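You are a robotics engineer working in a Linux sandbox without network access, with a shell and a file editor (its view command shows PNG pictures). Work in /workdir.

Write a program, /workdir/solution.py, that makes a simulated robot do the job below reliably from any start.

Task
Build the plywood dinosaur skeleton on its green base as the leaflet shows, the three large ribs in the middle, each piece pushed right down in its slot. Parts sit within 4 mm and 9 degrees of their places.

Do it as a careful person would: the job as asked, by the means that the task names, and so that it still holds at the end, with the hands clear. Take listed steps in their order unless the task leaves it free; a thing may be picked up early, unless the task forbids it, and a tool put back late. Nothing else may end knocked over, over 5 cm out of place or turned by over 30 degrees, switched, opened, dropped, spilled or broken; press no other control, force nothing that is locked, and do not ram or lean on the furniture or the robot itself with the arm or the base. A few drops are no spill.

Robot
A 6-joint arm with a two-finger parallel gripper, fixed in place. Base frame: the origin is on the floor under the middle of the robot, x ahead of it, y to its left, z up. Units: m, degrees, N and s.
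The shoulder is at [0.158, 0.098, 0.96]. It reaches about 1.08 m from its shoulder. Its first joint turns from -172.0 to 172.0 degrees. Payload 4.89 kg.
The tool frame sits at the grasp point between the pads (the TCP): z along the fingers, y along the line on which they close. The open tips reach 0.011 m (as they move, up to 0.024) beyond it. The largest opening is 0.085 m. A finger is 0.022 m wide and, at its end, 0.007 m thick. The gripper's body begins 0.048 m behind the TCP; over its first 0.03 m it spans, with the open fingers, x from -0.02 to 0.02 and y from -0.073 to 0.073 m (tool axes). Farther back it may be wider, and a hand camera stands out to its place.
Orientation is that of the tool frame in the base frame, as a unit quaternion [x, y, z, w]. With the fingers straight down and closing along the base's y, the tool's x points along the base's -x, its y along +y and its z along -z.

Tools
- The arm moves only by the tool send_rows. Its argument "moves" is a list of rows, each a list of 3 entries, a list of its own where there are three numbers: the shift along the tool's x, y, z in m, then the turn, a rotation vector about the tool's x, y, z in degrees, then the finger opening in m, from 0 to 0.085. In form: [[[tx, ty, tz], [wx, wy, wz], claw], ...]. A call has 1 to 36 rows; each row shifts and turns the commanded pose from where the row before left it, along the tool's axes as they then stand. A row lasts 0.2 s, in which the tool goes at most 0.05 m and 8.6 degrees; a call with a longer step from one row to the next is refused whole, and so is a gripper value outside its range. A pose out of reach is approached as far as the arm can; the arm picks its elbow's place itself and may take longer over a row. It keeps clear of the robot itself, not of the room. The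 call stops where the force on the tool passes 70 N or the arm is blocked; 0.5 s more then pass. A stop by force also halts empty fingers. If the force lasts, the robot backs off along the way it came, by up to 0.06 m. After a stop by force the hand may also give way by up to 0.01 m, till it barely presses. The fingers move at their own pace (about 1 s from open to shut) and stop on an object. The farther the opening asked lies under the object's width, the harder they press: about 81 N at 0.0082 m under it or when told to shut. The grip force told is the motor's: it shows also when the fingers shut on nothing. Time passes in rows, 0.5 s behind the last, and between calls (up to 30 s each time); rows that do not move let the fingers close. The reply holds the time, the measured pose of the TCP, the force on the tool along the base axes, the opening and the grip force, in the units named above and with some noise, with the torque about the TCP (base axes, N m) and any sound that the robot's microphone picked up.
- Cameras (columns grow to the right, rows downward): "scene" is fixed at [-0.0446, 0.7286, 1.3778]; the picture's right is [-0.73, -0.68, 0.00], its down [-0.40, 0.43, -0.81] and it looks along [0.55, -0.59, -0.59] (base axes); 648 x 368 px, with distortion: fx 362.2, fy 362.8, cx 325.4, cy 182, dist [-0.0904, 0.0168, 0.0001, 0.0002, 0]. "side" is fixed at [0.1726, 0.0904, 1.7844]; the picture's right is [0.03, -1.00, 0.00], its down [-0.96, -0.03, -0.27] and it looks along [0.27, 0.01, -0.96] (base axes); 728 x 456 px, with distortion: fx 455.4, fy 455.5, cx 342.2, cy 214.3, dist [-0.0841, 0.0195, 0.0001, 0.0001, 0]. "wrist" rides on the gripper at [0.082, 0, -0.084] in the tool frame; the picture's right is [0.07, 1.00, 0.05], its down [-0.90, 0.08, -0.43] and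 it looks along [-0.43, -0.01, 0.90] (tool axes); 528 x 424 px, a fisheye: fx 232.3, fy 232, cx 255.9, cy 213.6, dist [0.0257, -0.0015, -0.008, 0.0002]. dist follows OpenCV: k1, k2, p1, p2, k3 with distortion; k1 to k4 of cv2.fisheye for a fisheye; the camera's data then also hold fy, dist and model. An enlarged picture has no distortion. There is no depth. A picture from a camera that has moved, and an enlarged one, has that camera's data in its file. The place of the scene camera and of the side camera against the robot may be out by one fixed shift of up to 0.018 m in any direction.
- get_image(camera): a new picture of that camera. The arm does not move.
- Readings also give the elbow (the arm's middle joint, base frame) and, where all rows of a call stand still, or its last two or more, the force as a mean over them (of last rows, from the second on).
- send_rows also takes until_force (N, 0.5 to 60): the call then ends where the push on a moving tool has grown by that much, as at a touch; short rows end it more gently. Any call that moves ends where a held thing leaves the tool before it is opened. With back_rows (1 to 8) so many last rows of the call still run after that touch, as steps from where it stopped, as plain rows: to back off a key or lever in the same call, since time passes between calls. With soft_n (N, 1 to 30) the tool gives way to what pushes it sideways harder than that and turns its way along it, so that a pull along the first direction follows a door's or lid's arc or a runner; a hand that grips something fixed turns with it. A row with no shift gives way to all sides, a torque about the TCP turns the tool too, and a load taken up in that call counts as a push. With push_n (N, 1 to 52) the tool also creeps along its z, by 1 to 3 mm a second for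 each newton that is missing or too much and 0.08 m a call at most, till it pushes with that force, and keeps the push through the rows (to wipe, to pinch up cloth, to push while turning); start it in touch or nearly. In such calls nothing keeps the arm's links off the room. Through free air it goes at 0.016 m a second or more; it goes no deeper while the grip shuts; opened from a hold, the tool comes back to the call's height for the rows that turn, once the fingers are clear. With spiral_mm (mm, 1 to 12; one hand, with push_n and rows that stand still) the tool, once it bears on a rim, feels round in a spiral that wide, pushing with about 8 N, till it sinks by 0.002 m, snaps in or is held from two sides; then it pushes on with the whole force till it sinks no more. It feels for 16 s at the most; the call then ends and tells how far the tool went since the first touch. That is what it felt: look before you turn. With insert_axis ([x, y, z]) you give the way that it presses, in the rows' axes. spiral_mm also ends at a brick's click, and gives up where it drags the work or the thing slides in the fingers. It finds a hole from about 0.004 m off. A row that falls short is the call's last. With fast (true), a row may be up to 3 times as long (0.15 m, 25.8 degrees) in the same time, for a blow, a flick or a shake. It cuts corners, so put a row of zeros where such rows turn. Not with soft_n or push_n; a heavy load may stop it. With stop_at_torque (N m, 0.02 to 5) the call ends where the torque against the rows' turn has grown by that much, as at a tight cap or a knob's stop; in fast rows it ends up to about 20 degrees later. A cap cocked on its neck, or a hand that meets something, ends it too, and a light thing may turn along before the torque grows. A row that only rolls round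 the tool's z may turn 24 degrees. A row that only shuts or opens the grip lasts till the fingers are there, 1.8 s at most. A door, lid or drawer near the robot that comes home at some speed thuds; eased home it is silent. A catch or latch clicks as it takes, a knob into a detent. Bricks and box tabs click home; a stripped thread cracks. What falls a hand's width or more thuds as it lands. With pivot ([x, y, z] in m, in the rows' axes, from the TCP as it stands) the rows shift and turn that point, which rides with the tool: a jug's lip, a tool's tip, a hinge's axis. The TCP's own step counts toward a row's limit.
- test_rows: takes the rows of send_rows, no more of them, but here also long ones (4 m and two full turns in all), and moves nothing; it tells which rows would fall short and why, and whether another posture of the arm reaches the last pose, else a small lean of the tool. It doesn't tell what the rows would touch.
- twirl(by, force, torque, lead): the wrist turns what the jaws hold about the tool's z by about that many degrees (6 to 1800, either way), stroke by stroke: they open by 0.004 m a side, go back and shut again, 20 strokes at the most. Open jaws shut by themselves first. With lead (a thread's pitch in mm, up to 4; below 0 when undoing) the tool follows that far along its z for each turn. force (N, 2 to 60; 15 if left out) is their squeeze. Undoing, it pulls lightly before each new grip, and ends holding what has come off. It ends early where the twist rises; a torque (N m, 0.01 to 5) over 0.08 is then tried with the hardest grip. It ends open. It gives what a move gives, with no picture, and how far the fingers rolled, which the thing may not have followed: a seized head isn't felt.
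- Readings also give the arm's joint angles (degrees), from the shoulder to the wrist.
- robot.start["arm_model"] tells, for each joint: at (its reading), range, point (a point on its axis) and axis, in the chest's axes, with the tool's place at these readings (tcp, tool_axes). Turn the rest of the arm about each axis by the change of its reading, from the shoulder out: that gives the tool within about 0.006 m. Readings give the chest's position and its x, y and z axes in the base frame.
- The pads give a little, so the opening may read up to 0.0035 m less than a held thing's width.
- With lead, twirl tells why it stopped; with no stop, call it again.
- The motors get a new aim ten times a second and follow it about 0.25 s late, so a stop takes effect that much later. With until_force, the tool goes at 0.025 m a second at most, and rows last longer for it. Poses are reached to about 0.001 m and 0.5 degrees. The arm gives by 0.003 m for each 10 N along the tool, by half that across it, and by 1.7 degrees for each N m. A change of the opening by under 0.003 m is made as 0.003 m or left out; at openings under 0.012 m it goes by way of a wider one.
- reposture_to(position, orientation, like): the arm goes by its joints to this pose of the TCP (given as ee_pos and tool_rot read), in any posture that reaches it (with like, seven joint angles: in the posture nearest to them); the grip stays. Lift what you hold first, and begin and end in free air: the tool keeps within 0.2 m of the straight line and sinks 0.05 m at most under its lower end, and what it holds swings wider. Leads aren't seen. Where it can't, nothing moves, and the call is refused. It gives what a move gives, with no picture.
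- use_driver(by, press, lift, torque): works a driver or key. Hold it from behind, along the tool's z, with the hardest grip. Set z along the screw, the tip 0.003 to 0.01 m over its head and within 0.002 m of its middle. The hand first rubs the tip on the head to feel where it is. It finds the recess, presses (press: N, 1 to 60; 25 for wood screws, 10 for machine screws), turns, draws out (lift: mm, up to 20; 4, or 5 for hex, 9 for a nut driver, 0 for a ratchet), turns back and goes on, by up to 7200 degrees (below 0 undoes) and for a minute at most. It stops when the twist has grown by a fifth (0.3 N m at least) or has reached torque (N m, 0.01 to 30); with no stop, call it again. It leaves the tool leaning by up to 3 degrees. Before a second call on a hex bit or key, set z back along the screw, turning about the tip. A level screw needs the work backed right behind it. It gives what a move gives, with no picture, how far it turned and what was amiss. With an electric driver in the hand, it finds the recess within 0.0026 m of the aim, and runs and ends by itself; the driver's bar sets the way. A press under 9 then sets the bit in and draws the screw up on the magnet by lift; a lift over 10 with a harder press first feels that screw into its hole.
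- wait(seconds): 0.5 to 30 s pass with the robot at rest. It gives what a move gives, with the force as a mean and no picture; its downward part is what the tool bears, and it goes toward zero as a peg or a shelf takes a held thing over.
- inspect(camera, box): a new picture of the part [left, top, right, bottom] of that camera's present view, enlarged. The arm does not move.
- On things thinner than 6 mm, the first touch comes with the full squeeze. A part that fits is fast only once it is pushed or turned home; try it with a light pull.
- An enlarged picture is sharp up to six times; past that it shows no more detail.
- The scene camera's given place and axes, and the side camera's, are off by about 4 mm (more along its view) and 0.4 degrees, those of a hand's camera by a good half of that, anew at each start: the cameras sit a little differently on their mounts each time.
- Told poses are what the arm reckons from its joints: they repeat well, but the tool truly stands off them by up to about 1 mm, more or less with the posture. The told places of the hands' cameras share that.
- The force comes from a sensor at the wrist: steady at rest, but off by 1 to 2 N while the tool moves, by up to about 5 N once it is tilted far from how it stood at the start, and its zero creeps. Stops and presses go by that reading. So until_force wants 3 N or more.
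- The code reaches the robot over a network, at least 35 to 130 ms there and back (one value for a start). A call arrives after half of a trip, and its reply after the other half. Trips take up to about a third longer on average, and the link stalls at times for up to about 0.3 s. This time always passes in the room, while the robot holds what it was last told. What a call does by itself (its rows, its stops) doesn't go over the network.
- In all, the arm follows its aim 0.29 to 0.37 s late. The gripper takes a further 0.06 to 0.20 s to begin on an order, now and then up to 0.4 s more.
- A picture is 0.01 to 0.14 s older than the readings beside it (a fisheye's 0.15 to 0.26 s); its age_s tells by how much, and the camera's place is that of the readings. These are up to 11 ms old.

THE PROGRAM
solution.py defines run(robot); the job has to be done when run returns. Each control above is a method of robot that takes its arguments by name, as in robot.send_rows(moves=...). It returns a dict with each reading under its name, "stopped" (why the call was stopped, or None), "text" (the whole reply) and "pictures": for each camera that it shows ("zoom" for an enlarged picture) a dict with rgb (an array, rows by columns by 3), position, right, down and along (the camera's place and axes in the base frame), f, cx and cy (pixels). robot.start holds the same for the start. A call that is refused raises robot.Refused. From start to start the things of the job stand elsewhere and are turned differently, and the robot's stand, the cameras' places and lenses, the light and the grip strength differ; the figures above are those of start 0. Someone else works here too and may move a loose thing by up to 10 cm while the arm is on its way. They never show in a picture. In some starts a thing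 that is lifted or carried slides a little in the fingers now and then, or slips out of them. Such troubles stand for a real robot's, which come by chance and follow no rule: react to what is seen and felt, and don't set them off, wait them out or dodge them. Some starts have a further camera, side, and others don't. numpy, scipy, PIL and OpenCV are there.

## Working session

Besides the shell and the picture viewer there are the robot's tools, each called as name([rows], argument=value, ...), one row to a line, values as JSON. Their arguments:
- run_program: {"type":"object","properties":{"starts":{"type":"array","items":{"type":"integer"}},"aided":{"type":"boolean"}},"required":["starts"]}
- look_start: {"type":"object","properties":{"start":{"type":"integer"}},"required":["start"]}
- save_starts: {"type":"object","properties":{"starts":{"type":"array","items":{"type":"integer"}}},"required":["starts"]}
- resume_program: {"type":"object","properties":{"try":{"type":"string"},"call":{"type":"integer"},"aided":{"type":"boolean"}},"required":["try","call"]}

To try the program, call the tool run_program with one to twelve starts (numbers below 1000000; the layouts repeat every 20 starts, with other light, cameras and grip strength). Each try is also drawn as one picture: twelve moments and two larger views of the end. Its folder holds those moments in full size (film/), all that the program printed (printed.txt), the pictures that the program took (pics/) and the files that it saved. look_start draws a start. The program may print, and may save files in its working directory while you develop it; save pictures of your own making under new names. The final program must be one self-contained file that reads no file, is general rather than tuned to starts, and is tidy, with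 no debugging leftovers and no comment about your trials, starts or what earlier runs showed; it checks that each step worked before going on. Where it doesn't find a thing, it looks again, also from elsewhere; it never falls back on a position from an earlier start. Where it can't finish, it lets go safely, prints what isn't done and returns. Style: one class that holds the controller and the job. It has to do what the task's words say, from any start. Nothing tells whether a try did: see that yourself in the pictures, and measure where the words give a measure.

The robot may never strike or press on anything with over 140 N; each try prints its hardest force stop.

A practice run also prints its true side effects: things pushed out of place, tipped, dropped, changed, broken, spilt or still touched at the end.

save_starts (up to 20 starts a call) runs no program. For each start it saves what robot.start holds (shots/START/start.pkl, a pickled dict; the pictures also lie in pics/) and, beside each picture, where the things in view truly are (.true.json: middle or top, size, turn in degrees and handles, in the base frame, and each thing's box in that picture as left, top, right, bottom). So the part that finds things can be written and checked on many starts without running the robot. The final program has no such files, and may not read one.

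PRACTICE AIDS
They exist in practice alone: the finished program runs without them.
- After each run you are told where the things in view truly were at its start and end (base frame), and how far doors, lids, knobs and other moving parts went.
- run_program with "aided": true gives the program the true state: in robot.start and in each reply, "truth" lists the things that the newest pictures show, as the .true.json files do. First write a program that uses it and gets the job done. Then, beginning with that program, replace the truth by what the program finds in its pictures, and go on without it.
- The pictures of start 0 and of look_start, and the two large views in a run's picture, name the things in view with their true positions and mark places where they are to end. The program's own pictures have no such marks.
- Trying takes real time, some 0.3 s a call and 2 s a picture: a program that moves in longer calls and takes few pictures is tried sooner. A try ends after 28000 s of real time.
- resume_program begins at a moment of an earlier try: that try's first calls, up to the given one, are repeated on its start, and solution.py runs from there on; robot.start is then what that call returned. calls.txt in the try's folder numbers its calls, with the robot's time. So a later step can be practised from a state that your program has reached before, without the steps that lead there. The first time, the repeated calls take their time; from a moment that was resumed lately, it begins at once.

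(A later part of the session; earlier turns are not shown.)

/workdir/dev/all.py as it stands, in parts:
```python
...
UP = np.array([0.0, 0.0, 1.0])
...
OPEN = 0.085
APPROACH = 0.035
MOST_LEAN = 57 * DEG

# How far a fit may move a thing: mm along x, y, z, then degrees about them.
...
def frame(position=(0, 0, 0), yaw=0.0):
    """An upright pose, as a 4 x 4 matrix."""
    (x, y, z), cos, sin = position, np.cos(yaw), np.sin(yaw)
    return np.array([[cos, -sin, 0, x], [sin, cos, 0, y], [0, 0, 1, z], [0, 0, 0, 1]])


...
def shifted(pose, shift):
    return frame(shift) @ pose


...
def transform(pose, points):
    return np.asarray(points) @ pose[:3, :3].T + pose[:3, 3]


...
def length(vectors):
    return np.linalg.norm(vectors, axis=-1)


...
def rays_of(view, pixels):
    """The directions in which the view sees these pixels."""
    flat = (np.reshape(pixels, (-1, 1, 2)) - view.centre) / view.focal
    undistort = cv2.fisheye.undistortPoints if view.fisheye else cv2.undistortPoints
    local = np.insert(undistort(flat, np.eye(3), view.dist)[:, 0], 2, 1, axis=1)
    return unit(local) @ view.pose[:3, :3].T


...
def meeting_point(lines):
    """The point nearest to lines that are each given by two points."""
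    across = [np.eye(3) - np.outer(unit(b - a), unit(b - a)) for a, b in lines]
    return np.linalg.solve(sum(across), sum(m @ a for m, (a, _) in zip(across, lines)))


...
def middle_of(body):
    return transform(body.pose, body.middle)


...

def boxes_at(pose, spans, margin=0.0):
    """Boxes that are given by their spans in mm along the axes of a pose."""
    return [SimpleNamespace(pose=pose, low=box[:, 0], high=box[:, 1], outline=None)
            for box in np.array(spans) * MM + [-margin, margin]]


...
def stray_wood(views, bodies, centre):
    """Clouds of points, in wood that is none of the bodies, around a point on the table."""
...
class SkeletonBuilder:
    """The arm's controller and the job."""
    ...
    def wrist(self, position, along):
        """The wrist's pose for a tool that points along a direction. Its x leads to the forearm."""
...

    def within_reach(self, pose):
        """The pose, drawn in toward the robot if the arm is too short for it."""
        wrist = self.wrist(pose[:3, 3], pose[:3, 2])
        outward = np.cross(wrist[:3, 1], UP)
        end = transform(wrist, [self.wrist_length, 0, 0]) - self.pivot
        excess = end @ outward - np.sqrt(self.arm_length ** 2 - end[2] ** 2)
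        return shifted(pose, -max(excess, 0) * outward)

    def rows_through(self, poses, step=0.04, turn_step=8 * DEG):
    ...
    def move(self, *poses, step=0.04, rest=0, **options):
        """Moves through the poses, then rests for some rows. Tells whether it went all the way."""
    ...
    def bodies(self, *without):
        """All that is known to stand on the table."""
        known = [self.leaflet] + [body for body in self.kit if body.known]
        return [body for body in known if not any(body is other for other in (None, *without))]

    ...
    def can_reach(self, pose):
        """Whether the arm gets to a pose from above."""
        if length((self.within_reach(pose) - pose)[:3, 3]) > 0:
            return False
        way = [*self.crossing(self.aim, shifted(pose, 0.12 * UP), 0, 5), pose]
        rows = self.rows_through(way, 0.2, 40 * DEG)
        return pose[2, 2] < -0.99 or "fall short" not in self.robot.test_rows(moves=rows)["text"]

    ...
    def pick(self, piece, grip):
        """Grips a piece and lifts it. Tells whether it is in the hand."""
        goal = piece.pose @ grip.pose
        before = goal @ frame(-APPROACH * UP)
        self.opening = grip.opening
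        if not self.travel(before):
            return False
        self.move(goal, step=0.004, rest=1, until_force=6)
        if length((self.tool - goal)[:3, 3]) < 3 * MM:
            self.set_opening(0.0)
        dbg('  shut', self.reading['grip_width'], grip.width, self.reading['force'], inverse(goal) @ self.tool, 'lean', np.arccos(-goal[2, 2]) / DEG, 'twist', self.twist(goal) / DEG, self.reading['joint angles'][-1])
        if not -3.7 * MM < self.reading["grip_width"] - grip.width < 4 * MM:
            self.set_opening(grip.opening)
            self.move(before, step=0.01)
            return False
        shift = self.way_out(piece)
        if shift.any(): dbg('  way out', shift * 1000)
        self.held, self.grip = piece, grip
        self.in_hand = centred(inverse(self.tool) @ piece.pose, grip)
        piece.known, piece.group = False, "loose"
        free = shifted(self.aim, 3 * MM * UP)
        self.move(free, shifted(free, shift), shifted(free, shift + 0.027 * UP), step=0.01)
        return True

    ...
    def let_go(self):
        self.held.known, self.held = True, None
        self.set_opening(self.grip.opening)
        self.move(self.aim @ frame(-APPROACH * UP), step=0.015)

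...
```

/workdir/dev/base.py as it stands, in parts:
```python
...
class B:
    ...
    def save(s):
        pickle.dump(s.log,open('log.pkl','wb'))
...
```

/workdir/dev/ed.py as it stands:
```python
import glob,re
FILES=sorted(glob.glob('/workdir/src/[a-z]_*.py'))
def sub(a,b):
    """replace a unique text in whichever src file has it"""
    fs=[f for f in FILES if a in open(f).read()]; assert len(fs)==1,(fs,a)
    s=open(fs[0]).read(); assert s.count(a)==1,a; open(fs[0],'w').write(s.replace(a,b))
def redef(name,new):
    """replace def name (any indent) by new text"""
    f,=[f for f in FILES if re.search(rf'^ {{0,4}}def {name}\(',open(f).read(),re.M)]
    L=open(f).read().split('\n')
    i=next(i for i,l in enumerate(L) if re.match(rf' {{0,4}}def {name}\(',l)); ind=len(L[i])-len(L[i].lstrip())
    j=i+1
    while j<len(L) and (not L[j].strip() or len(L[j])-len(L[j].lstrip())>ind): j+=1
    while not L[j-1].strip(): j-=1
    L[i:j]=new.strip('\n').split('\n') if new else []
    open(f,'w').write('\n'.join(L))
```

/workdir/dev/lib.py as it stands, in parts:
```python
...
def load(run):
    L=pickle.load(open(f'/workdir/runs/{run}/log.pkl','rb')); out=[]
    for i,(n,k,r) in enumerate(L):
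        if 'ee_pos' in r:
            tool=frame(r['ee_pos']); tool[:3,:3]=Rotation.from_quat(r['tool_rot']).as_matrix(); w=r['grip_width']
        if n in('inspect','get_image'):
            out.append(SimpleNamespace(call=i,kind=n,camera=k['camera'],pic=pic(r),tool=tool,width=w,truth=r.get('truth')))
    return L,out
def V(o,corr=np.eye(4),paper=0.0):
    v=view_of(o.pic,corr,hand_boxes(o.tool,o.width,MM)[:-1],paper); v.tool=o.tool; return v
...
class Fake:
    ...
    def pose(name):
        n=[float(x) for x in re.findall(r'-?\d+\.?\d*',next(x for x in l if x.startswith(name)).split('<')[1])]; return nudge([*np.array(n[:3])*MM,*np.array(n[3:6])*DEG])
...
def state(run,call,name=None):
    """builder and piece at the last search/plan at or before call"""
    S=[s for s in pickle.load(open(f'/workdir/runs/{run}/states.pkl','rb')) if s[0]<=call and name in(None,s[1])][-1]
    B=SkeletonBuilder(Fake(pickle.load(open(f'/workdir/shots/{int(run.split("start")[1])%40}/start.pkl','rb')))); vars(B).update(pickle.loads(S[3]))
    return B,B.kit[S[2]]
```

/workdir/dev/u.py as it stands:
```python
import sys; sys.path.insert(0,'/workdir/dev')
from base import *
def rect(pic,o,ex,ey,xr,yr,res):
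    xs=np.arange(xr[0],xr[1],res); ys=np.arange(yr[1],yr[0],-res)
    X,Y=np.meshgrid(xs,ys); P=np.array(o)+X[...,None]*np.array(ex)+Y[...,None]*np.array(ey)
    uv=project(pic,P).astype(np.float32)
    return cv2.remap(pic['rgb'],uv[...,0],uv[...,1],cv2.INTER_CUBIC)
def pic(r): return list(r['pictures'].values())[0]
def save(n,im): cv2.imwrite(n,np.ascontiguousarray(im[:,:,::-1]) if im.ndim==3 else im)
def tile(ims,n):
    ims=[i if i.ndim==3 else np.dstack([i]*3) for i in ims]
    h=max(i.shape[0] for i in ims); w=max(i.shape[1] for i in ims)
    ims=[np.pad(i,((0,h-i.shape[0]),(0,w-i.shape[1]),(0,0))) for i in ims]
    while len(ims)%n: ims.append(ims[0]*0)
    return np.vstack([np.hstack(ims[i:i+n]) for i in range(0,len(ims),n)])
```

```bash
cd /workdir; for s in 3 12 9; do echo "== $s"; sed -n '/STEP skull/,$p' runs/025_start$s/dbg.txt | grep -v -E "^   fit|miss" | cut -c1-170 | head -70; done
```

```text
== 3
STEP skull 1363 753
      truth [0.858, -0.247, 0.738] 0 0.05329
  shut 0.0176 0.01756 [0.6, 0.3, 1.4] <-0.3 -0.2 0.3 | -0.0 0.2 -0.0> lean 0.05329 twist 21.81 -21.8
DROPPED 5 760
   cloud 982 [0.691, 0.242, 0.759] 2190 [0.694, 0.245, 0.757]
   poses skull 2.185 [0.296, 0.293, 0.221, 0.333, 0.199]
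   cloud 44 [0.688, 0.305, 0.888] 91 [0.688, 0.308, 0.893]
   poses skull -0.1837 [0.208, 0.205, 0.169, 0.221, 0.182, 0.198, 0.219, 0.223, 0.198, 0.167, 0.243, 0.186]
   cloud 576 [0.68, 0.232, 0.763] 1790 [0.692, 0.243, 0.759]
   poses skull 2.244 [0.267, 0.241, 0.199, 0.327]
   cloud 90 [0.6, 0.29, 0.832] 93 [0.602, 0.289, 0.831]
   poses skull 0.476 [0.249, 0.302, 0.265, 0.314, 0.29, 0.362, 0.21, 0.177, 0.13, 0.11, 0.119, 0.175]
   cloud 64 [-0.069, 0.772, 0.743] 196 [-0.062, 0.797, 0.745]
   poses skull 0.2094 [0.353, 0.352, 0.258, 0.277, 0.319, 0.216, 0.22, 0.5, 0.135, 0.179, 0.161, 0.182]
   cloud 681 [-0.155, 0.728, 0.764] 4550 [-0.177, 0.723, 0.764]
   poses skull 3.157 [0.296, 0.323, 0.45, 0.437, 0.284, 0.325, 0.285, 0.185, 0.321, 0.221]
   cloud 222 [-0.115, 0.774, 0.857] 337 [-0.117, 0.794, 0.852]
   poses skull 0.1678 [0.2, 0.201, 0.217, 0.192, 0.464, 0.298, 0.296, 0.193, 0.316, 0.186, 0.194, 0.341]
   cloud 35 [-0.042, 0.846, 0.743] 258 [-0.059, 0.85, 0.746]
   poses skull 0.1608 [0.213, 0.179, 0.171, 0.218, 0.216, 0.205, 0.184, 0.177, 0.185, 0.22, 0.247, 0.287]
FAILED the skull was not found 844
== 12
STEP skull 1800 1818
      truth [-0.057, -1.255, -0.141] 0 0.1851
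  shut 0.0176 0.01751 [0.0, 0.3, 1.2] <0.3 -0.7 1.0 | 0.0 -0.1 -0.1> lean 0.1851 twist 74.61 -74.8
DROPPED 8 1825
   cloud 1470 [0.272, 0.578, 0.782] 2851 [0.272, 0.579, 0.782]
   poses skull 2.513 [0.329, 0.172, 0.328, 0.329, 0.199, 0.331, 0.229, 0.221, 0.327, 0.253]
   cloud 1499 [0.273, 0.578, 0.781] 2909 [0.272, 0.579, 0.781]
   poses skull 2.506 [0.334, 0.334, 0.184, 0.19, 0.232, 0.304, 0.22]
   cloud 834 [0.272, 0.554, 0.785] 2247 [0.272, 0.57, 0.783]
   poses skull 2.501 [0.222, 0.225, 0.197, 0.192, 0.309, 0.333, 0.22, 0.293, 0.207, 0.248]
   cloud 3994 [-0.228, 0.734, 0.788] 9027 [-0.235, 0.731, 0.786]
   poses skull 3.4 [0.295, 0.378, 0.261, 0.247, 0.177, 0.372, 0.262, 0.189, 0.197]
   cloud 88 [-0.114, 0.864, 0.761] 256 [-0.12, 0.866, 0.763]
   poses skull 0.1651 [0.155, 0.159, 0.233, 0.223, 0.172, 0.245, 0.231, 0.206, 0.344, 0.218, 0.321, 0.34]
   cloud 46 [-0.141, 0.788, 0.76] 166 [-0.141, 0.805, 0.762]
   poses skull 0 [0.5, 0.215, 0.197, 0.181, 0.202, 0.142, 0.262, 0.185, 0.198, 0.258, 0.218, 0.293]
   cloud 487 [-0.199, 0.777, 0.871] 608 [-0.195, 0.786, 0.869]
   poses skull 0.9466 [0.361, 0.465, 0.5, 0.253, 0.425, 0.275, 0.473, 0.217, 0.25, 0.247, 0.233, 0.263]
FAILED the skull was not found 1903
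== 9
STEP skull 1650 1231
      truth [0.671, 0.952, 0.287] 0 0.2071
  shut 0.0187 0.01881 [-1.0, 0.0, 1.1] <-0.1 -0.3 0.4 | -0.1 -0.3 -0.1> lean 0.2071 twist -16.37 16.2
DROPPED 2 1238
   cloud 2163 [0.119, 0.667, 0.766] 4205 [0.118, 0.667, 0.766]
   poses skull 3.715 [0.941]
FOUND skull 0.9412 <108.4 686.0 752.7 | 84.7 35.1 35.4>
      truth [0.38, 1.253, -0.896] 90 89.79
  plan up w71 at[-10  34] l45/45 f4.9 c15
  shut 0.0722 0.07052 [-1.6, -1.0, 2.4] <0.5 0.4 -0.8 | -0.1 0.1 0.2> lean 44.8 twist -113.6 113.8
   held 0.96
   slid <2.6 0.2 2.2 | 0.8 -1.7 -0.4>
      truth [0.617, -0.787, 0.606] 2 2.018
   held 0.9382
   slid <0.3 -0.1 -0.1 | -0.0 -0.1 -0.1>
      truth [0.239, -0.77, -0.296] 0 0.3231
  in (0, 0) <-0.3 -0.1 -0.9 | -0.0 -0.2 -0.2> [-1.2, 0.1, 1.3]
   pushed 0.8995 0.8894
SHORT None ["out of reach, approached as far as the arm can: row 1 (row 1: the arm would meet the robot's body; short by 0.03 m and 0.0 degrees)"] <486.0 94.3 935.3 | 23.
SHORT None ["out of reach, approached as far as the arm can: row 1 (row 1: the arm would meet the robot's body; short by 0.03 m and 0.0 degrees)"] <483.3 329.5 935.3 | 36
      truth [0.903, -0.321, -0.563] 0 0.05426
SHORT None ["out of reach, approached as far as the arm can: row 1 (row 1: the arm would meet the robot's body; short by 0.003 m and 0.0 degrees)"] <480.6 76.6 818.4 | 10
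SHORT None ["out of reach, approached as far as the arm can: row 1 (row 1: the arm would meet the robot's body; short by 0.033 m and 0.0 degrees)"] <483.3 329.5 945.5 | 3
SHORT None ["out of reach, approached as far as the arm can: row 1 (row 1: the arm would meet the robot's body; short by 0.033 m and 0.0 degrees)"] <485.5 94.2 945.5 | 24
SHORT None ["out of reach, approached as far as the arm can: row 1 (row 1: the arm would meet the robot's body; short by 0.033 m and 0.0 degrees)"] <483.3 329.5 945.5 | 3
      truth [0.733, -0.527, -0.435] 0 0.05167
SHORT None ["out of reach, approached as far as the arm can: row 1 (row 1: the arm would meet the robot's body; short by 0.013 m and 0.0 degrees)"] <480.5 76.8 818.2 | 10
SHORT None ["out of reach, approached as far as the arm can: row 1 (row 1: the arm would meet the robot's body; short by 0.033 m and 0.0 degrees)"] <483.3 329.5 945.5 | 3
SHORT None ["out of reach, approached as far as the arm can: row 1 (row 1: the arm would meet the robot's body; short by 0.033 m and 0.0 degrees)"] <485.3 94.4 945.5 | 23
SHORT None ["out of reach, approached as far as the arm can: row 1 (row 1: the arm would meet the robot's body; short by 0.033 m and 0.0 degrees)"] <483.3 329.5 945.5 | 3
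      truth [0.751, -0.537, -0.435] 0 0.03443
SHORT None ["out of reach, approached as far as the arm can: row 1 (row 1: the arm would meet the robot's body; short by 0.013 m and 0.0 degrees)"] <480.5 76.8 818.2 | 10
SHORT None ["out of reach, approached as far as the arm can: row 1 (row 1: the arm would meet the robot's body; short by 0.033 m and 0.0 degrees)"] <483.3 329.5 945.5 | 3
SHORT None ["out of reach, approached as far as the arm can: row 1 (row 1: the arm would meet the robot's body; short by 0.033 m and 0.0 degrees)"] <485.3 94.4 945.5 | 23
SHORT None ["out of reach, approached as far as the arm can: row 1 (row 1: the arm would meet the robot's body; short by 0.033 m and 0.0 degrees)"] <483.3 329.5 945.5 | 3
      truth [0.748, -0.539, -0.442] 0 0.01355
SHORT None ["out of reach, approached as far as the arm can: row 1 (row 1: the arm would meet the robot's body; short by 0.013 m and 0.0 degrees)"] <480.5 76.8 818.2 | 10
SHORT None ["out of reach, approached as far as the arm can: row 1 (row 1: the arm would meet the robot's body; short by 0.033 m and 0.0 degrees)"] <483.3 329.5 945.5 | 3
SHORT None ["out of reach, approached as far as the arm can: row 1 (row 1: the arm would meet the robot's body; short by 0.033 m and 0.0 degrees)"] <485.3 94.4 945.5 | 23
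SHORT None ["out of reach, approached as far as the arm can: row 1 (row 1: the arm would meet the robot's body; short by 0.033 m and 0.0 degrees)"] <483.3 329.5 945.5 | 3
      truth [0.751, -0.533, -0.444] 0 0.008751
SHORT None ["out of reach, approached as far as the arm can: row 1 (row 1: the arm would meet the robot's body; short by 0.013 m and 0.0 degrees)"] <480.5 76.8 818.2 | 10
SHORT None ["out of reach, approached as far as the arm can: row 1 (row 1: the arm would meet the robot's body; short by 0.033 m and 0.0 degrees)"] <483.3 329.5 945.5 | 3
SHORT None ["out of reach, approached as far as the arm can: row 1 (row 1: the arm would meet the robot's body; short by 0.033 m and 0.0 degrees)"] <485.3 94.4 945.5 | 23
SHORT None ["out of reach, approached as far as the arm can: row 1 (row 1: the arm would meet the robot's body; short by 0.033 m and 0.0 degrees)"] <483.3 329.5 945.5 | 3
      truth [0.751, -0.537, -0.446] 0 0.01897
SHORT None ["out of reach, approached as far as the arm can: row 1 (row 1: the arm would meet the robot's body; short by 0.013 m and 0.0 degrees)"] <480.5 76.8 818.2 | 10
SHORT None ["out of reach, approached as far as the arm can: row 1 (row 1: the arm would meet the robot's body; short by 0.033 m and 0.0 degrees)"] <483.3 329.5 945.5 | 3
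SHORT None ["out of reach, approached as far as the arm can: row 1 (row 1: the arm would meet the robot's body; short by 0.033 m and 0.0 degrees)"] <485.3 94.4 945.5 | 23
SHORT None ["out of reach, approached as far as the arm can: row 1 (row 1: the arm would meet the robot's body; short by 0.033 m and 0.0 degrees)"] <483.3 329.5 945.5 | 3
      truth [0.741, -0.545, -0.442] 0 0.023
SHORT None ["out of reach, approached as far as the arm can: row 1 (row 1: the arm would meet the robot's body; short by 0.013 m and 0.0 degrees)"] <480.5 76.8 818.2 | 10
SHORT None ["out of reach, approached as far as the arm can: row 1 (row 1: the arm would meet the robot's body; short by 0.033 m and 0.0 degrees)"] <483.3 329.5 945.5 | 3
SHORT None ["out of reach, approached as far as the arm can: row 1 (row 1: the arm would meet the robot's body; short by 0.033 m and 0.0 degrees)"] <485.3 94.4 945.5 | 23
SHORT None ["out of reach, approached as far as the arm can: row 1 (row 1: the arm would meet the robot's body; short by 0.033 m and 0.0 degrees)"] <483.3 329.5 945.5 | 3
      truth [0.736, -0.535, -0.45] 0 0.005118
SHORT None ["out of reach, approached as far as the arm can: row 1 (row 1: the arm would meet the robot's body; short by 0.013 m and 0.0 degrees)"] <480.5 76.8 818.2 | 10
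SHORT None ["out of reach, approached as far as the arm can: row 1 (row 1: the arm would meet the robot's body; short by 0.033 m and 0.0 degrees)"] <483.3 329.5 945.5 | 3
FAILED the skull could not be put in its place 1311
SHORT None ["out of reach, approached as far as the arm can: row 1 (row 1: the arm would meet the robot's body; short by 0.025 m and 0.0 degrees)"] <452.1 88.9 865.2 | 20
```

```bash
cd /workdir/dev && cat > t30.py <<'E'
# t30.py run:c0:c1 ... : tile pictures of several runs
from lib import *
ims=[]
for a in sys.argv[1:]:
    run,c0,c1=a.split(':'); L,out=load(run)
    for o in [o for o in out if int(c0)<=o.call<=int(c1)]:
        im=np.array(o.pic['rgb'],np.uint8); s=400/max(im.shape[:2]); im=cv2.resize(im,None,fx=s,fy=s,interpolation=cv2.INTER_AREA); cv2.putText(im,str(o.call),(5,20),0,0.6,(255,255,0),2); ims.append(im)
save('a.png',tile(ims,3))
E
python3 t30.py 025_start3:766:771 025_start12:1831:1836; python3 - <<'E'
from lib import *
for run,c in(('025_start3',770),('025_start12',1835)):
    L,out=load(run); print([t for t in L[c][2]['truth'] if 'skull' in t['name']])
L,out=load('025_start9')
for i in range(1250,1280):
    n,k,r=L[i]
    if 'ee_pos' in r: print(i,n[:5],len(k.get('moves',[])),r['ee_pos'],r['joint angles'],r['elbow'],r['force'],[l[:150] for l in r['text'].split('\n') if 'reach' in l])
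    elif n=='test_rows': print(i,r['text'][:200])
E
```

```text
[{'name': 'dinosaur skull', 'centre': [0.702, 0.252, 0.756], 'size': [0.084, 0.018, 0.045], 'yaw': -139.0, 'tilt': 0, 'foot_top_z': [0.733, 0.778]}]
[{'name': 'dinosaur skull', 'centre': [0.272, 0.576, 0.785], 'size': [0.083, 0.018, 0.045], 'yaw': 87.0, 'tilt': 21, 'foot_top_z': [0.75, 0.82]}]
1250 every row is in reach
1251 every row is in reach
1252 every row is in reach
1253 every row is in reach
1254 every row is in reach
1255 send_ 12 [0.147, 0.6292, 0.7867] [54.0, 38.4, 0.0, 118.2, 170.9, 47.0, 110.5] [0.2092, 0.2181, 1.2929] [-1.4, -0.4, -0.6] []
1256 send_ 10 [0.1313, 0.6487, 0.7613] [56.7, 43.3, 0.0, 115.4, 175.3, 47.7, 113.9] [0.214, 0.2471, 1.269] [-1.2, -0.7, -0.6] []
1257 send_ 2 [0.1318, 0.6484, 0.7627] [56.6, 43.1, 0.0, 115.4, 175.1, 47.6, 113.8] [0.2139, 0.2459, 1.2701] [-1.6, -1.0, 2.4] []
1258 send_ 5 [0.1315, 0.6485, 0.7915] [56.6, 39.1, 0.0, 115.8, 171.5, 47.7, 113.8] [0.202, 0.228, 1.2899] [-1.3, -0.6, -1.4] []
1259 send_ 28 [0.4744, 0.0869, 0.9658] [-4.7, -9.6, 0.0, 152.8, 188.4, 93.2, 11.2] [-0.0097, 0.0131, 1.3788] [-0.9, 0.0, 0.4] []
1261 send_ 7 [0.4744, 0.0868, 0.8] [-5.6, 40.7, 0.0, 156.0, 240.2, 91.6, 11.1] [0.3361, -0.0201, 1.282] [-0.1, -0.2, 0.4] []
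1263 send_ 3 [0.4751, 0.0863, 0.7936] [-5.7, 42.6, 0.0, 155.6, 241.7, 91.6, 11.0] [0.347, -0.0221, 1.2731] [-0.2, 0.3, 0.4] []
1264 send_ 3 [0.4738, 0.0859, 0.7936] [-5.9, 42.8, 0.0, 155.8, 242.1, 91.5, 10.9] [0.3481, -0.023, 1.2722] [-0.4, 0.1, 0.3] []
1266 send_ 6 [0.4737, 0.0859, 0.7912] [-6.0, 43.8, 0.0, 155.7, 243.2, 91.2, 10.9] [0.354, -0.024, 1.267] [-1.2, 0.1, 1.3] []
1269 send_ 2 [0.4737, 0.0858, 0.7912] [-6.0, 43.8, 0.0, 155.7, 243.2, 91.2, 10.9] [0.354, -0.024, 1.267] [-0.4, 0.4, 0.6] []
1270 send_ 3 [0.4518, 0.0888, 0.8144] [-5.9, 38.5, 0.0, 159.8, 241.9, 91.3, 11.0] [0.324, -0.02, 1.2928] [-0.7, 0.1, 0.4] []
1271 send_ 15 [0.452, 0.0887, 0.8143] [-5.9, 38.5, 0.0, 159.8, 241.9, 91.3, 11.0] [0.324, -0.02, 1.2928] [-0.7, -0.5, 0.3] ["out of reach, approached as far as the arm can: row 1 (row 1: the arm would meet the robot's body; short by 0.03 m and 0.0 degrees)"]
1272 send_ 17 [0.452, 0.0887, 0.8143] [-5.9, 38.5, 0.0, 159.8, 241.9, 91.3, 11.0] [0.324, -0.02, 1.2928] [-0.6, -0.2, 0.6] ["out of reach, approached as far as the arm can: row 1 (row 1: the arm would meet the robot's body; short by 0.03 m and 0.0 degrees)"]
1274 send_ 20 [0.4521, 0.0889, 0.8152] [-5.9, 38.2, 0.0, 159.8, 241.6, 91.3, 11.0] [0.3219, -0.02, 1.294] [-0.4, 0.1, 0.8] ["out of reach, approached as far as the arm can: row 1 (row 1: the arm would meet the robot's body; short by 0.003 m and 0.0 degrees)"]
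1275 send_ 17 [0.4521, 0.0889, 0.8152] [-5.9, 38.2, 0.0, 159.8, 241.6, 91.3, 11.0] [0.3219, -0.02, 1.294] [-0.4, -0.3, 0.7] ["out of reach, approached as far as the arm can: row 1 (row 1: the arm would meet the robot's body; short by 0.033 m and 0.0 degrees)"]
1276 send_ 15 [0.4521, 0.0889, 0.8152] [-5.9, 38.2, 0.0, 159.8, 241.6, 91.3, 11.0] [0.3219, -0.02, 1.294] [-0.4, -0.1, 0.5] ["out of reach, approached as far as the arm can: row 1 (row 1: the arm would meet the robot's body; short by 0.033 m and 0.0 degrees)"]
1277 send_ 17 [0.4521, 0.0889, 0.8152] [-5.9, 38.2, 0.0, 159.8, 241.6, 91.3, 11.1] [0.3219, -0.02, 1.294] [-0.6, -0.1, 0.7] ["out of reach, approached as far as the arm can: row 1 (row 1: the arm would meet the robot's body; short by 0.033 m and 0.0 degrees)"]
1279 send_ 20 [0.4521, 0.0889, 0.8152] [-5.9, 38.2, 0.0, 159.8, 241.6, 91.3, 11.1] [0.3219, -0.02, 1.294] [-0.4, 0.0, 0.3] ["out of reach, approached as far as the arm can: row 1 (row 1: the arm would meet the robot's body; short by 0.013 m and 0.0 degrees)"]
```

View /workdir/dev/a.png

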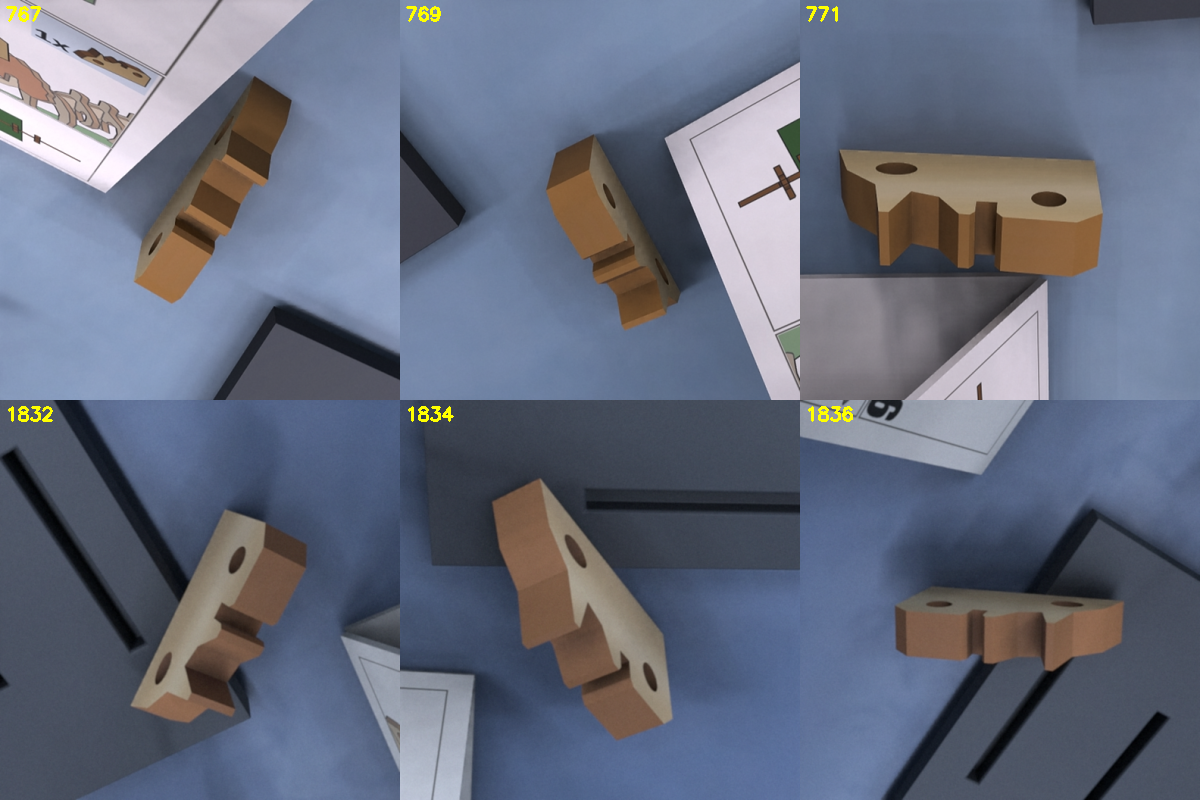

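```bash
cd /workdir/dev && nproc && free -g | head -2 && cat > t31.py <<'E'
from lib import *
import os
ok=[];bad=[]
for d in sorted(glob.glob('../runs/02*')+glob.glob('../runs/018*')):
    if not os.path.exists(d+'/log.pkl'): continue
    L=pickle.load(open(d+'/log.pkl','rb')); B=SkeletonBuilder(Fake(L[0][2])); m=[]
    for i,(n,k,r) in enumerate(L):
        if n=='send_rows':
            B.reading=r; t=B.tool; w=B.wrist(t[:3,3],t[:3,2]); o=np.cross(w[:3,1],UP); e=transform(w,[B.wrist_length,0,0])-B.pivot
            row=[e@o,e[2],*r['joint angles']]
            m.append(row)
            if 'out of reach' in r['text']:
                key=(d,)+tuple(np.round(row[:2],2))
                if key not in bad: bad.append(key); print(d[8:],i,np.round(row,3),r['text'].split('(row')[1].split(';')[0])
    m=np.array(m); print('   ',d[8:],'min radial',m[m[:,0].argmin()].round(3),B.pivot.round(3))
E
python3 t31.py
```

```text
2
               total        used        free      shared  buff/cache   available
Mem:               3           0           2           0           1           3
    018_start1 min radial [  0.271   0.187  11.3    -5.6     0.    132.7   127.3    90.      0.3  ] [0.06 0.   0.96]
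    018_start2 min radial [  0.245   0.014  37.1    21.4     0.    145.5   193.1    96.1   -48.5  ] [0.06 0.   0.96]
    021_start24 min radial [  0.2     0.115 -35.6    -5.8     0.    147.4   141.8    90.     42.7  ] [ 0.06 -0.    0.96]
    021_start27 min radial [  0.344   0.189  40.2     4.1     0.    122.8   127.     90.    -14.3  ] [ 0.06 -0.    0.96]
    021_start28 min radial [  0.347   0.184  26.9     5.      0.    122.6   127.7    89.9   -15.5  ] [ 0.06 -0.    0.96]
    021_start29 min radial [  0.247   0.147  22.7    -4.3     0.    139.2   135.2    90.2    70.5  ] [0.06 0.   0.96]
    021_start30 min radial [  0.325   0.188  42.8     1.7     0.    125.5   127.4    90.    -13.   ] [ 0.06 -0.    0.96]
    021_start31 min radial [  0.226   0.174  -3.5   -11.1     0.    139.5   128.5    90.3   -25.6  ] [0.06 0.   0.96]
    022_start34 min radial [  0.305   0.185  31.4    -0.6     0.    128.3   127.9    90.    -13.7  ] [0.06 0.   0.96]
    022_start35 min radial [  0.259  -0.056  20.9    37.7     0.    142.5   219.4    64.6   152.6  ] [0.06 0.   0.96]
    022_start36 min radial [  0.291   0.194  -2.2    -3.6     0.    129.5   126.2    90.1   -12.2  ] [0.06 0.   0.96]
    022_start37 min radial [  0.213   0.188  -1.8   -14.8     0.    139.5   124.6    90.     -0.2  ] [0.06 0.   0.96]
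    022_start38 min radial [  0.362   0.136  14.1    11.9     0.    123.7   135.8    89.9    71.3  ] [0.06 0.   0.96]
    022_start39 min radial [  0.3     0.196  11.2    -2.4     0.    128.2   126.     90.1   -42.3  ] [0.06 0.   0.96]
    023_start31 min radial [  0.223   0.132  -3.3    -5.3     0.    143.2   138.4    90.2    64.6  ] [0.06 0.   0.96]
    023_start34 min radial [  0.305   0.185  31.5    -0.6     0.    128.3   127.8    90.2   -13.5  ] [0.06 0.   0.96]
    023_start35 min radial [  0.416   0.292  47.      6.3     0.    103.2   109.5    90.     -0.1  ] [0.06 0.   0.96]
    023_start37 min radial [  0.3   0.2   2.8  -2.8   0.  127.7 125.1  89.8  -5.6] [0.06 0.   0.96]
    024_start10 min radial [   0.266   -0.06    70.3     38.5      0.     141.4    221.7    107.6   -161.4  ] [ 0.06 -0.    0.96]
    024_start15 min radial [  0.431   0.272  50.2     9.2     0.    102.9   112.3    90.3     0.1  ] [0.06 0.   0.96]
    024_start3 min radial [  0.218   0.256  15.5   -20.3     0.    131.7   111.3    90.      0.1  ] [0.06 0.   0.96]
    024_start7 min radial [  0.281  -0.057 -24.6    38.1     0.    139.2   209.7    57.7   -38.9  ] [ 0.06 -0.    0.96]
    025_start1 min radial [  0.263  -0.088   9.6    44.6     0.    140.6   222.8    53.8   -37.2  ] [0.06 0.   0.96]
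025_start12 734 [  0.149   0.032 -30.9    10.8     0.    159.1   183.7    59.5   114.   ]  9: the arm would meet the robot's body
025_start12 736 [  0.138   0.057 -30.8     0.4     0.    159.5   173.6    58.4   104.8  ]  24: the arm would meet the robot's body
    025_start12 min radial [  0.138   0.057 -28.5     0.4     0.    159.5   175.3    60.2   -61.4  ] [0.06 0.   0.96]
    025_start15 min radial [  0.431   0.272  50.1     9.2     0.    102.9   112.4    90.1    -0.1  ] [0.06 0.   0.96]
    025_start3 min radial [  0.208   0.098  -3.2    -1.1     0.    147.5   146.4    90.3    44.2  ] [0.06 0.   0.96]
    025_start8 min radial [  0.349   0.184  27.      5.1     0.    122.5   127.7    89.9   -15.5  ] [ 0.06 -0.    0.96]
025_start9 1271 [  0.141  -0.04   -5.9    38.5     0.    159.8   241.9    91.3    11.   ]  1: the arm would meet the robot's body
    025_start9 min radial [  0.141  -0.04   -5.9    38.5     0.    159.8   241.9    91.3    11.   ] [ 0.06 -0.    0.96]
```

```bash
cd /workdir/dev && python3 - <<'E'
from ed import *
redef('within_reach','''    def within_reach(self, pose):
        """The pose, shifted toward or away from the robot as far as the arm needs it to be."""
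        wrist = self.wrist(pose[:3, 3], pose[:3, 2])
        outward = np.cross(wrist[:3, 1], UP)
        end = transform(wrist, [self.wrist_length, 0, 0]) - self.pivot
        stretch = np.clip(end @ outward, FOLDED_ARM, np.sqrt(self.arm_length ** 2 - end[2] ** 2))
        return shifted(pose, (stretch - end @ outward) * outward)
''')
sub('''        if length((self.within_reach(pose) - pose)[:3, 3]) > 0:
            return False''','''        if any((self.within_reach(end) - end).any() for end in (pose, backed_off(pose))):
            return False''')
sub('''APPROACH = 0.035
''','''APPROACH = 0.035
FOLDED_ARM = 0.175
''')
sub('''def boxes_at(''','''def backed_off(tool):
    """The pose from which the hand comes to a grip, and to which it leaves it."""
    return tool @ frame(-APPROACH * UP)


def boxes_at(''')
sub("before = goal @ frame(-APPROACH * UP)","before = backed_off(goal)")
sub("self.move(self.aim @ frame(-APPROACH * UP), step=0.015)","self.move(backed_off(self.aim), step=0.015)")
E
mkdir -p cases && cat > mkcases.py <<'E'
# caches search cases: close-up triples near the true piece
from lib import *
import os
for d in sorted(sum([glob.glob(f'../runs/{a}*') for a in sys.argv[1:]],[])):
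    run=d.split('/')[-1]
    if not os.path.exists(d+'/states.pkl'): continue
    S=pickle.load(open(d+'/states.pkl','rb')); L,out=load(run)
    for s,nxt in zip(S,[x[0] for x in S[1:]]+[len(L)]):
        if s[1]!='search': continue
        B,p=state(run,s[0],'search'); p.known=False; p.group='loose'
        obs=[o for o in out if s[0]<=o.call<nxt]; done=False
        for i in range(0,len(obs)-2,3):
            tri=obs[i:i+3]
            if len({o.kind for o in tri})>1 or min(o.width for o in tri)<0.08: break
            if tri[0].kind=='get_image': gl=tri; continue
            spot=meeting_point([(np.array(o.pic['position']),np.array(o.pic['position'])+rays_of(V(o),V(o).size/2)[0]) for o in tri])
            T=[t for o in tri for t in o.truth or [] if t['name'].endswith(p.kind) and length(spot-t['centre'])<length(p.high-p.low)/2+0.01
               and not any(b.kind==p.kind and length(middle_of(b)-t['centre'])<0.005 for b in B.bodies(B.leaflet))]
            if not T: continue
            views=[V(o,B.correction,B.paper) for o in tri]; radius=length(p.high-p.low)/2+0.03
            centre=np.append(spot[:2],B.site[2,3])
            hints=stray_wood([V(o,B.correction,B.paper) for o in gl],B.bodies(),centre)
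            hint=min(hints,key=lambda c:length(c.mean(0)-spot)) if hints else spot[None]
            cloud=np.vstack([hint,*stray_wood(views,B.bodies(),centre)]); cloud=cloud[length(cloud-spot)<radius]
            pickle.dump(SimpleNamespace(tri=tri,corr=B.correction,paper=B.paper,piece=p,others=B.bodies(),cloud=cloud,truth=T[0],floor=B.site[2,3]),open(f'cases/{run}_{tri[0].call:04}.pkl','wb'))
            done=True; break
        if not done: print(run,s[0],p.kind,'no close-up',flush=True)
E
time python3 mkcases.py 018 021 022 023 024 025; ls cases | wc -l
```

```text
021_start31 264 horn piece no close-up
023_start35 124 small leg frame no close-up
024_start10 880 tail bone no close-up
024_start7 1241 horn piece no close-up
025_start15 180 large leg frame no close-up
025_start9 907 tail bone no close-up
164
real	4m29.591s
user	4m9.087s
sys	0m6.809s
```

```bash
cd /workdir; for s in 15:"large leg" 8:backbone; do echo "== $s"; sed -n "/STEP ${s#*:}/,\$p" runs/025_start${s%%:*}/dbg.txt | grep -v -E "^   fit|miss" | cut -c1-170 | head -30; done; grep -B8 FAILED runs/025_start1/dbg.txt | grep -v "^   fit" | cut -c1-170; grep -E "STEP|DROPPED|plan|DRAW|SHORT" runs/025_start12/dbg.txt | head -30 | cut -c1-140;  grep -E "STEP|DROPPED" runs/025_start9/dbg.txt | sed -n 17,19p
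```

```text
== 15:large leg
STEP large leg frame 201.7 173
      truth [-0.996, 0.055, -0.73] 0 0.2081
  shut 0.0064 0.006417 [0.6, 0.0, -0.4] <-0.3 -0.2 -0.6 | 0.1 0.2 0.1> lean 0.2081 twist 62.47 -62.3
DROPPED 10 180
   cloud 1492 [-0.274, 0.964, 0.778] 6719 [-0.293, 0.974, 0.778]
   poses large leg frame 1.464 [0.183, 0.208, 0.17, 0.385, 0.191, 0.177, 0.162, 0.158, 0.188, 0.227, 0.155, 0.236]
   cloud 113 [-0.165, 1.099, 0.763] 470 [-0.185, 1.107, 0.763]
   poses large leg frame 0.01882 [0.275, 0.5, 0.244, 0.285, 0.237, 0.212, 0.242, 0.198, 0.235, 0.177, 0.243, 0.26]
FAILED the large leg frame was not found 228
== 8:backbone
STEP backbone 403.1 297
      truth [-0.018, 0.815, -0.065] 0 0.1748
  shut 0.006 0.006137 [0.6, 0.2, 0.7] <0.2 0.4 0.6 | 0.2 0.2 0.1> lean 0.1748 twist -74.76 74.7
DROPPED 10 304
   cloud 2163 [0.538, 0.24, 0.748] 4232 [0.538, 0.236, 0.749]
   poses backbone 1.367 [0.649, 0.652, 0.647, 0.652, 0.652, 0.649, 0.649, 0.36, 0.358, 0.368, 0.658, 0.358]
   cloud 37 [0.424, 0.359, 0.744] 1417 [0.51, 0.273, 0.747]
   poses backbone 1.218 [0.657, 0.661, 0.647, 0.656, 0.529, 0.373, 0.386, 0.427, 0.413, 0.404, 0.362, 0.396]
   cloud 2180 [0.537, 0.241, 0.749] 4198 [0.538, 0.237, 0.749]
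   poses backbone 1.353 [0.638, 0.638, 0.642, 0.64, 0.641, 0.643, 0.588, 0.643, 0.366, 0.642, 0.356, 0.366]
   cloud 40 [0.424, 0.36, 0.744] 1413 [0.509, 0.273, 0.747]
   poses backbone 1.217 [0.63, 0.629, 0.618, 0.619, 0.621, 0.405, 0.419, 0.407, 0.378, 0.43, 0.445, 0.372]
   cloud 1301 [0.561, 0.214, 0.746] 3256 [0.544, 0.229, 0.747]
   poses backbone 1.406 [0.637, 0.639, 0.638, 0.595, 0.639, 0.497, 0.409, 0.359, 0.331, 0.339, 0.314, 0.545]
   cloud 4854 [0.057, 0.885, 0.767] 10403 [0.055, 0.942, 0.764]
   poses backbone 0.7922 [0.266, 0.279, 0.169, 0.229, 0.242, 0.256, 0.205, 0.191, 0.282, 0.241, 0.202, 0.229]
   cloud 137 [0.207, 0.985, 0.746] 3139 [0.091, 0.915, 0.77]
   poses backbone 0.8385 [0.355, 0.213, 0.273, 0.295, 0.284, 0.249, 0.252, 0.287, 0.236, 0.252, 0.183, 0.285]
   cloud 34 [0.167, 0.919, 0.742] 6480 [0.059, 0.914, 0.763]
   poses backbone 0.9819 [0.25, 0.272, 0.232, 0.251, 0.277, 0.214, 0.314, 0.239, 0.247, 0.269, 0.25, 0.223]
   cloud 130 [0.165, 1.046, 0.745] 1519 [0.108, 1.006, 0.759]
   poses backbone 0.3785 [0.375, 0.344, 0.3, 0.203, 0.282, 0.211, 0.223, 0.216, 0.213, 0.253, 0.234, 0.215]
FAILED the backbone was not found 394
   cloud 319 [0.503, 0.412, 0.761] 779 [0.501, 0.409, 0.762]
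   poses small rib 2.425 [0.888, 0.888, 0.888]
FOUND small rib 0.8884 <531.8 405.7 753.0 | 68.1 -71.5 -72.2>
      truth [-0.131, 0.007, 0.167] 90 90.02
FAILED the small rib cannot be reached where it lies 529
--
DROPPED 6 536
   cloud 40 [0.454, 0.494, 0.765] 108 [0.451, 0.499, 0.764]
   poses tail bone 1.034 [0.598, 0.861, 0.489, 0.514, 0.861]
FOUND tail bone 0.8609 <445.8 501.6 750.9 | 8.7 14.1 115.5>
      truth [0.277, 0.175, 0.249] 14 13.89
FAILED the tail bone cannot be reached where it lies 548
STEP small leg frame 66 37
DROPPED 9 44
  plan flat w31 at[-7 88] l26/18 f6.5 c20
  plan seat w71 at[ 0 52] l36/55 f4.5 c12
STEP large leg frame 234.5 167
DROPPED 2 174
  plan seat w22 at[-36  72] l45/46 f6.6 c14
STEP backbone 312.9 205
DROPPED 6 212
STEP large rib 438 261
DROPPED 6 268
  plan flat w76 at[ 0 29] l0/0 f3.0 c16
  plan seat w76 at[ 0 35] l54/36 f4.1 c12
STEP large rib 587.9 424
DROPPED 13 431
  plan flat w6 at[24 60] l7/45 f0.9 c23
  plan seat w13 at[ 0 82] l36/54 f4.7 c13
SHORT None ["out of reach, approached as far as the arm can: row 9 (row 9: the arm would meet the robot's body; short by 0.012 m and 4.0 deg
SHORT None ["out of reach, approached as far as the arm can: row 24 (row 24: the arm would meet the robot's body; short by 0.007 m and 5.0 d
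  plan seat w13 at[ 0 82] l36/54 f4.7 c12
SHORT None ["out of reach, approached as far as the arm can: row 23 (row 23: the arm would meet the robot's body; short by 0.006 m and 7.0 d
SHORT None ["out of reach, approached as far as the arm can: row 9 (row 9: the arm would meet the robot's body; short by 0.023 m and 3.0 deg
  plan up w76 at[ 0 29] l45/45 f4.0 c14
STEP large rib 879 820
DROPPED 2 827
STEP small rib 952.1 857
DROPPED 6 864
  plan flat w59 at[ 0 21] l53/45 f4.6 c25
  plan seat w13 at[ 0 63] l45/45 f4.5 c12
STEP small rib 1128 1184
STEP tail bone 1037 900
DROPPED 3 907
STEP tail bone 1197 967
```

```bash
cd /workdir/dev && python3 t30.py 025_start8:310:315 025_start1:523:528 025_start1:542:547 025_start15:181:185
```

```text
(no output)
```

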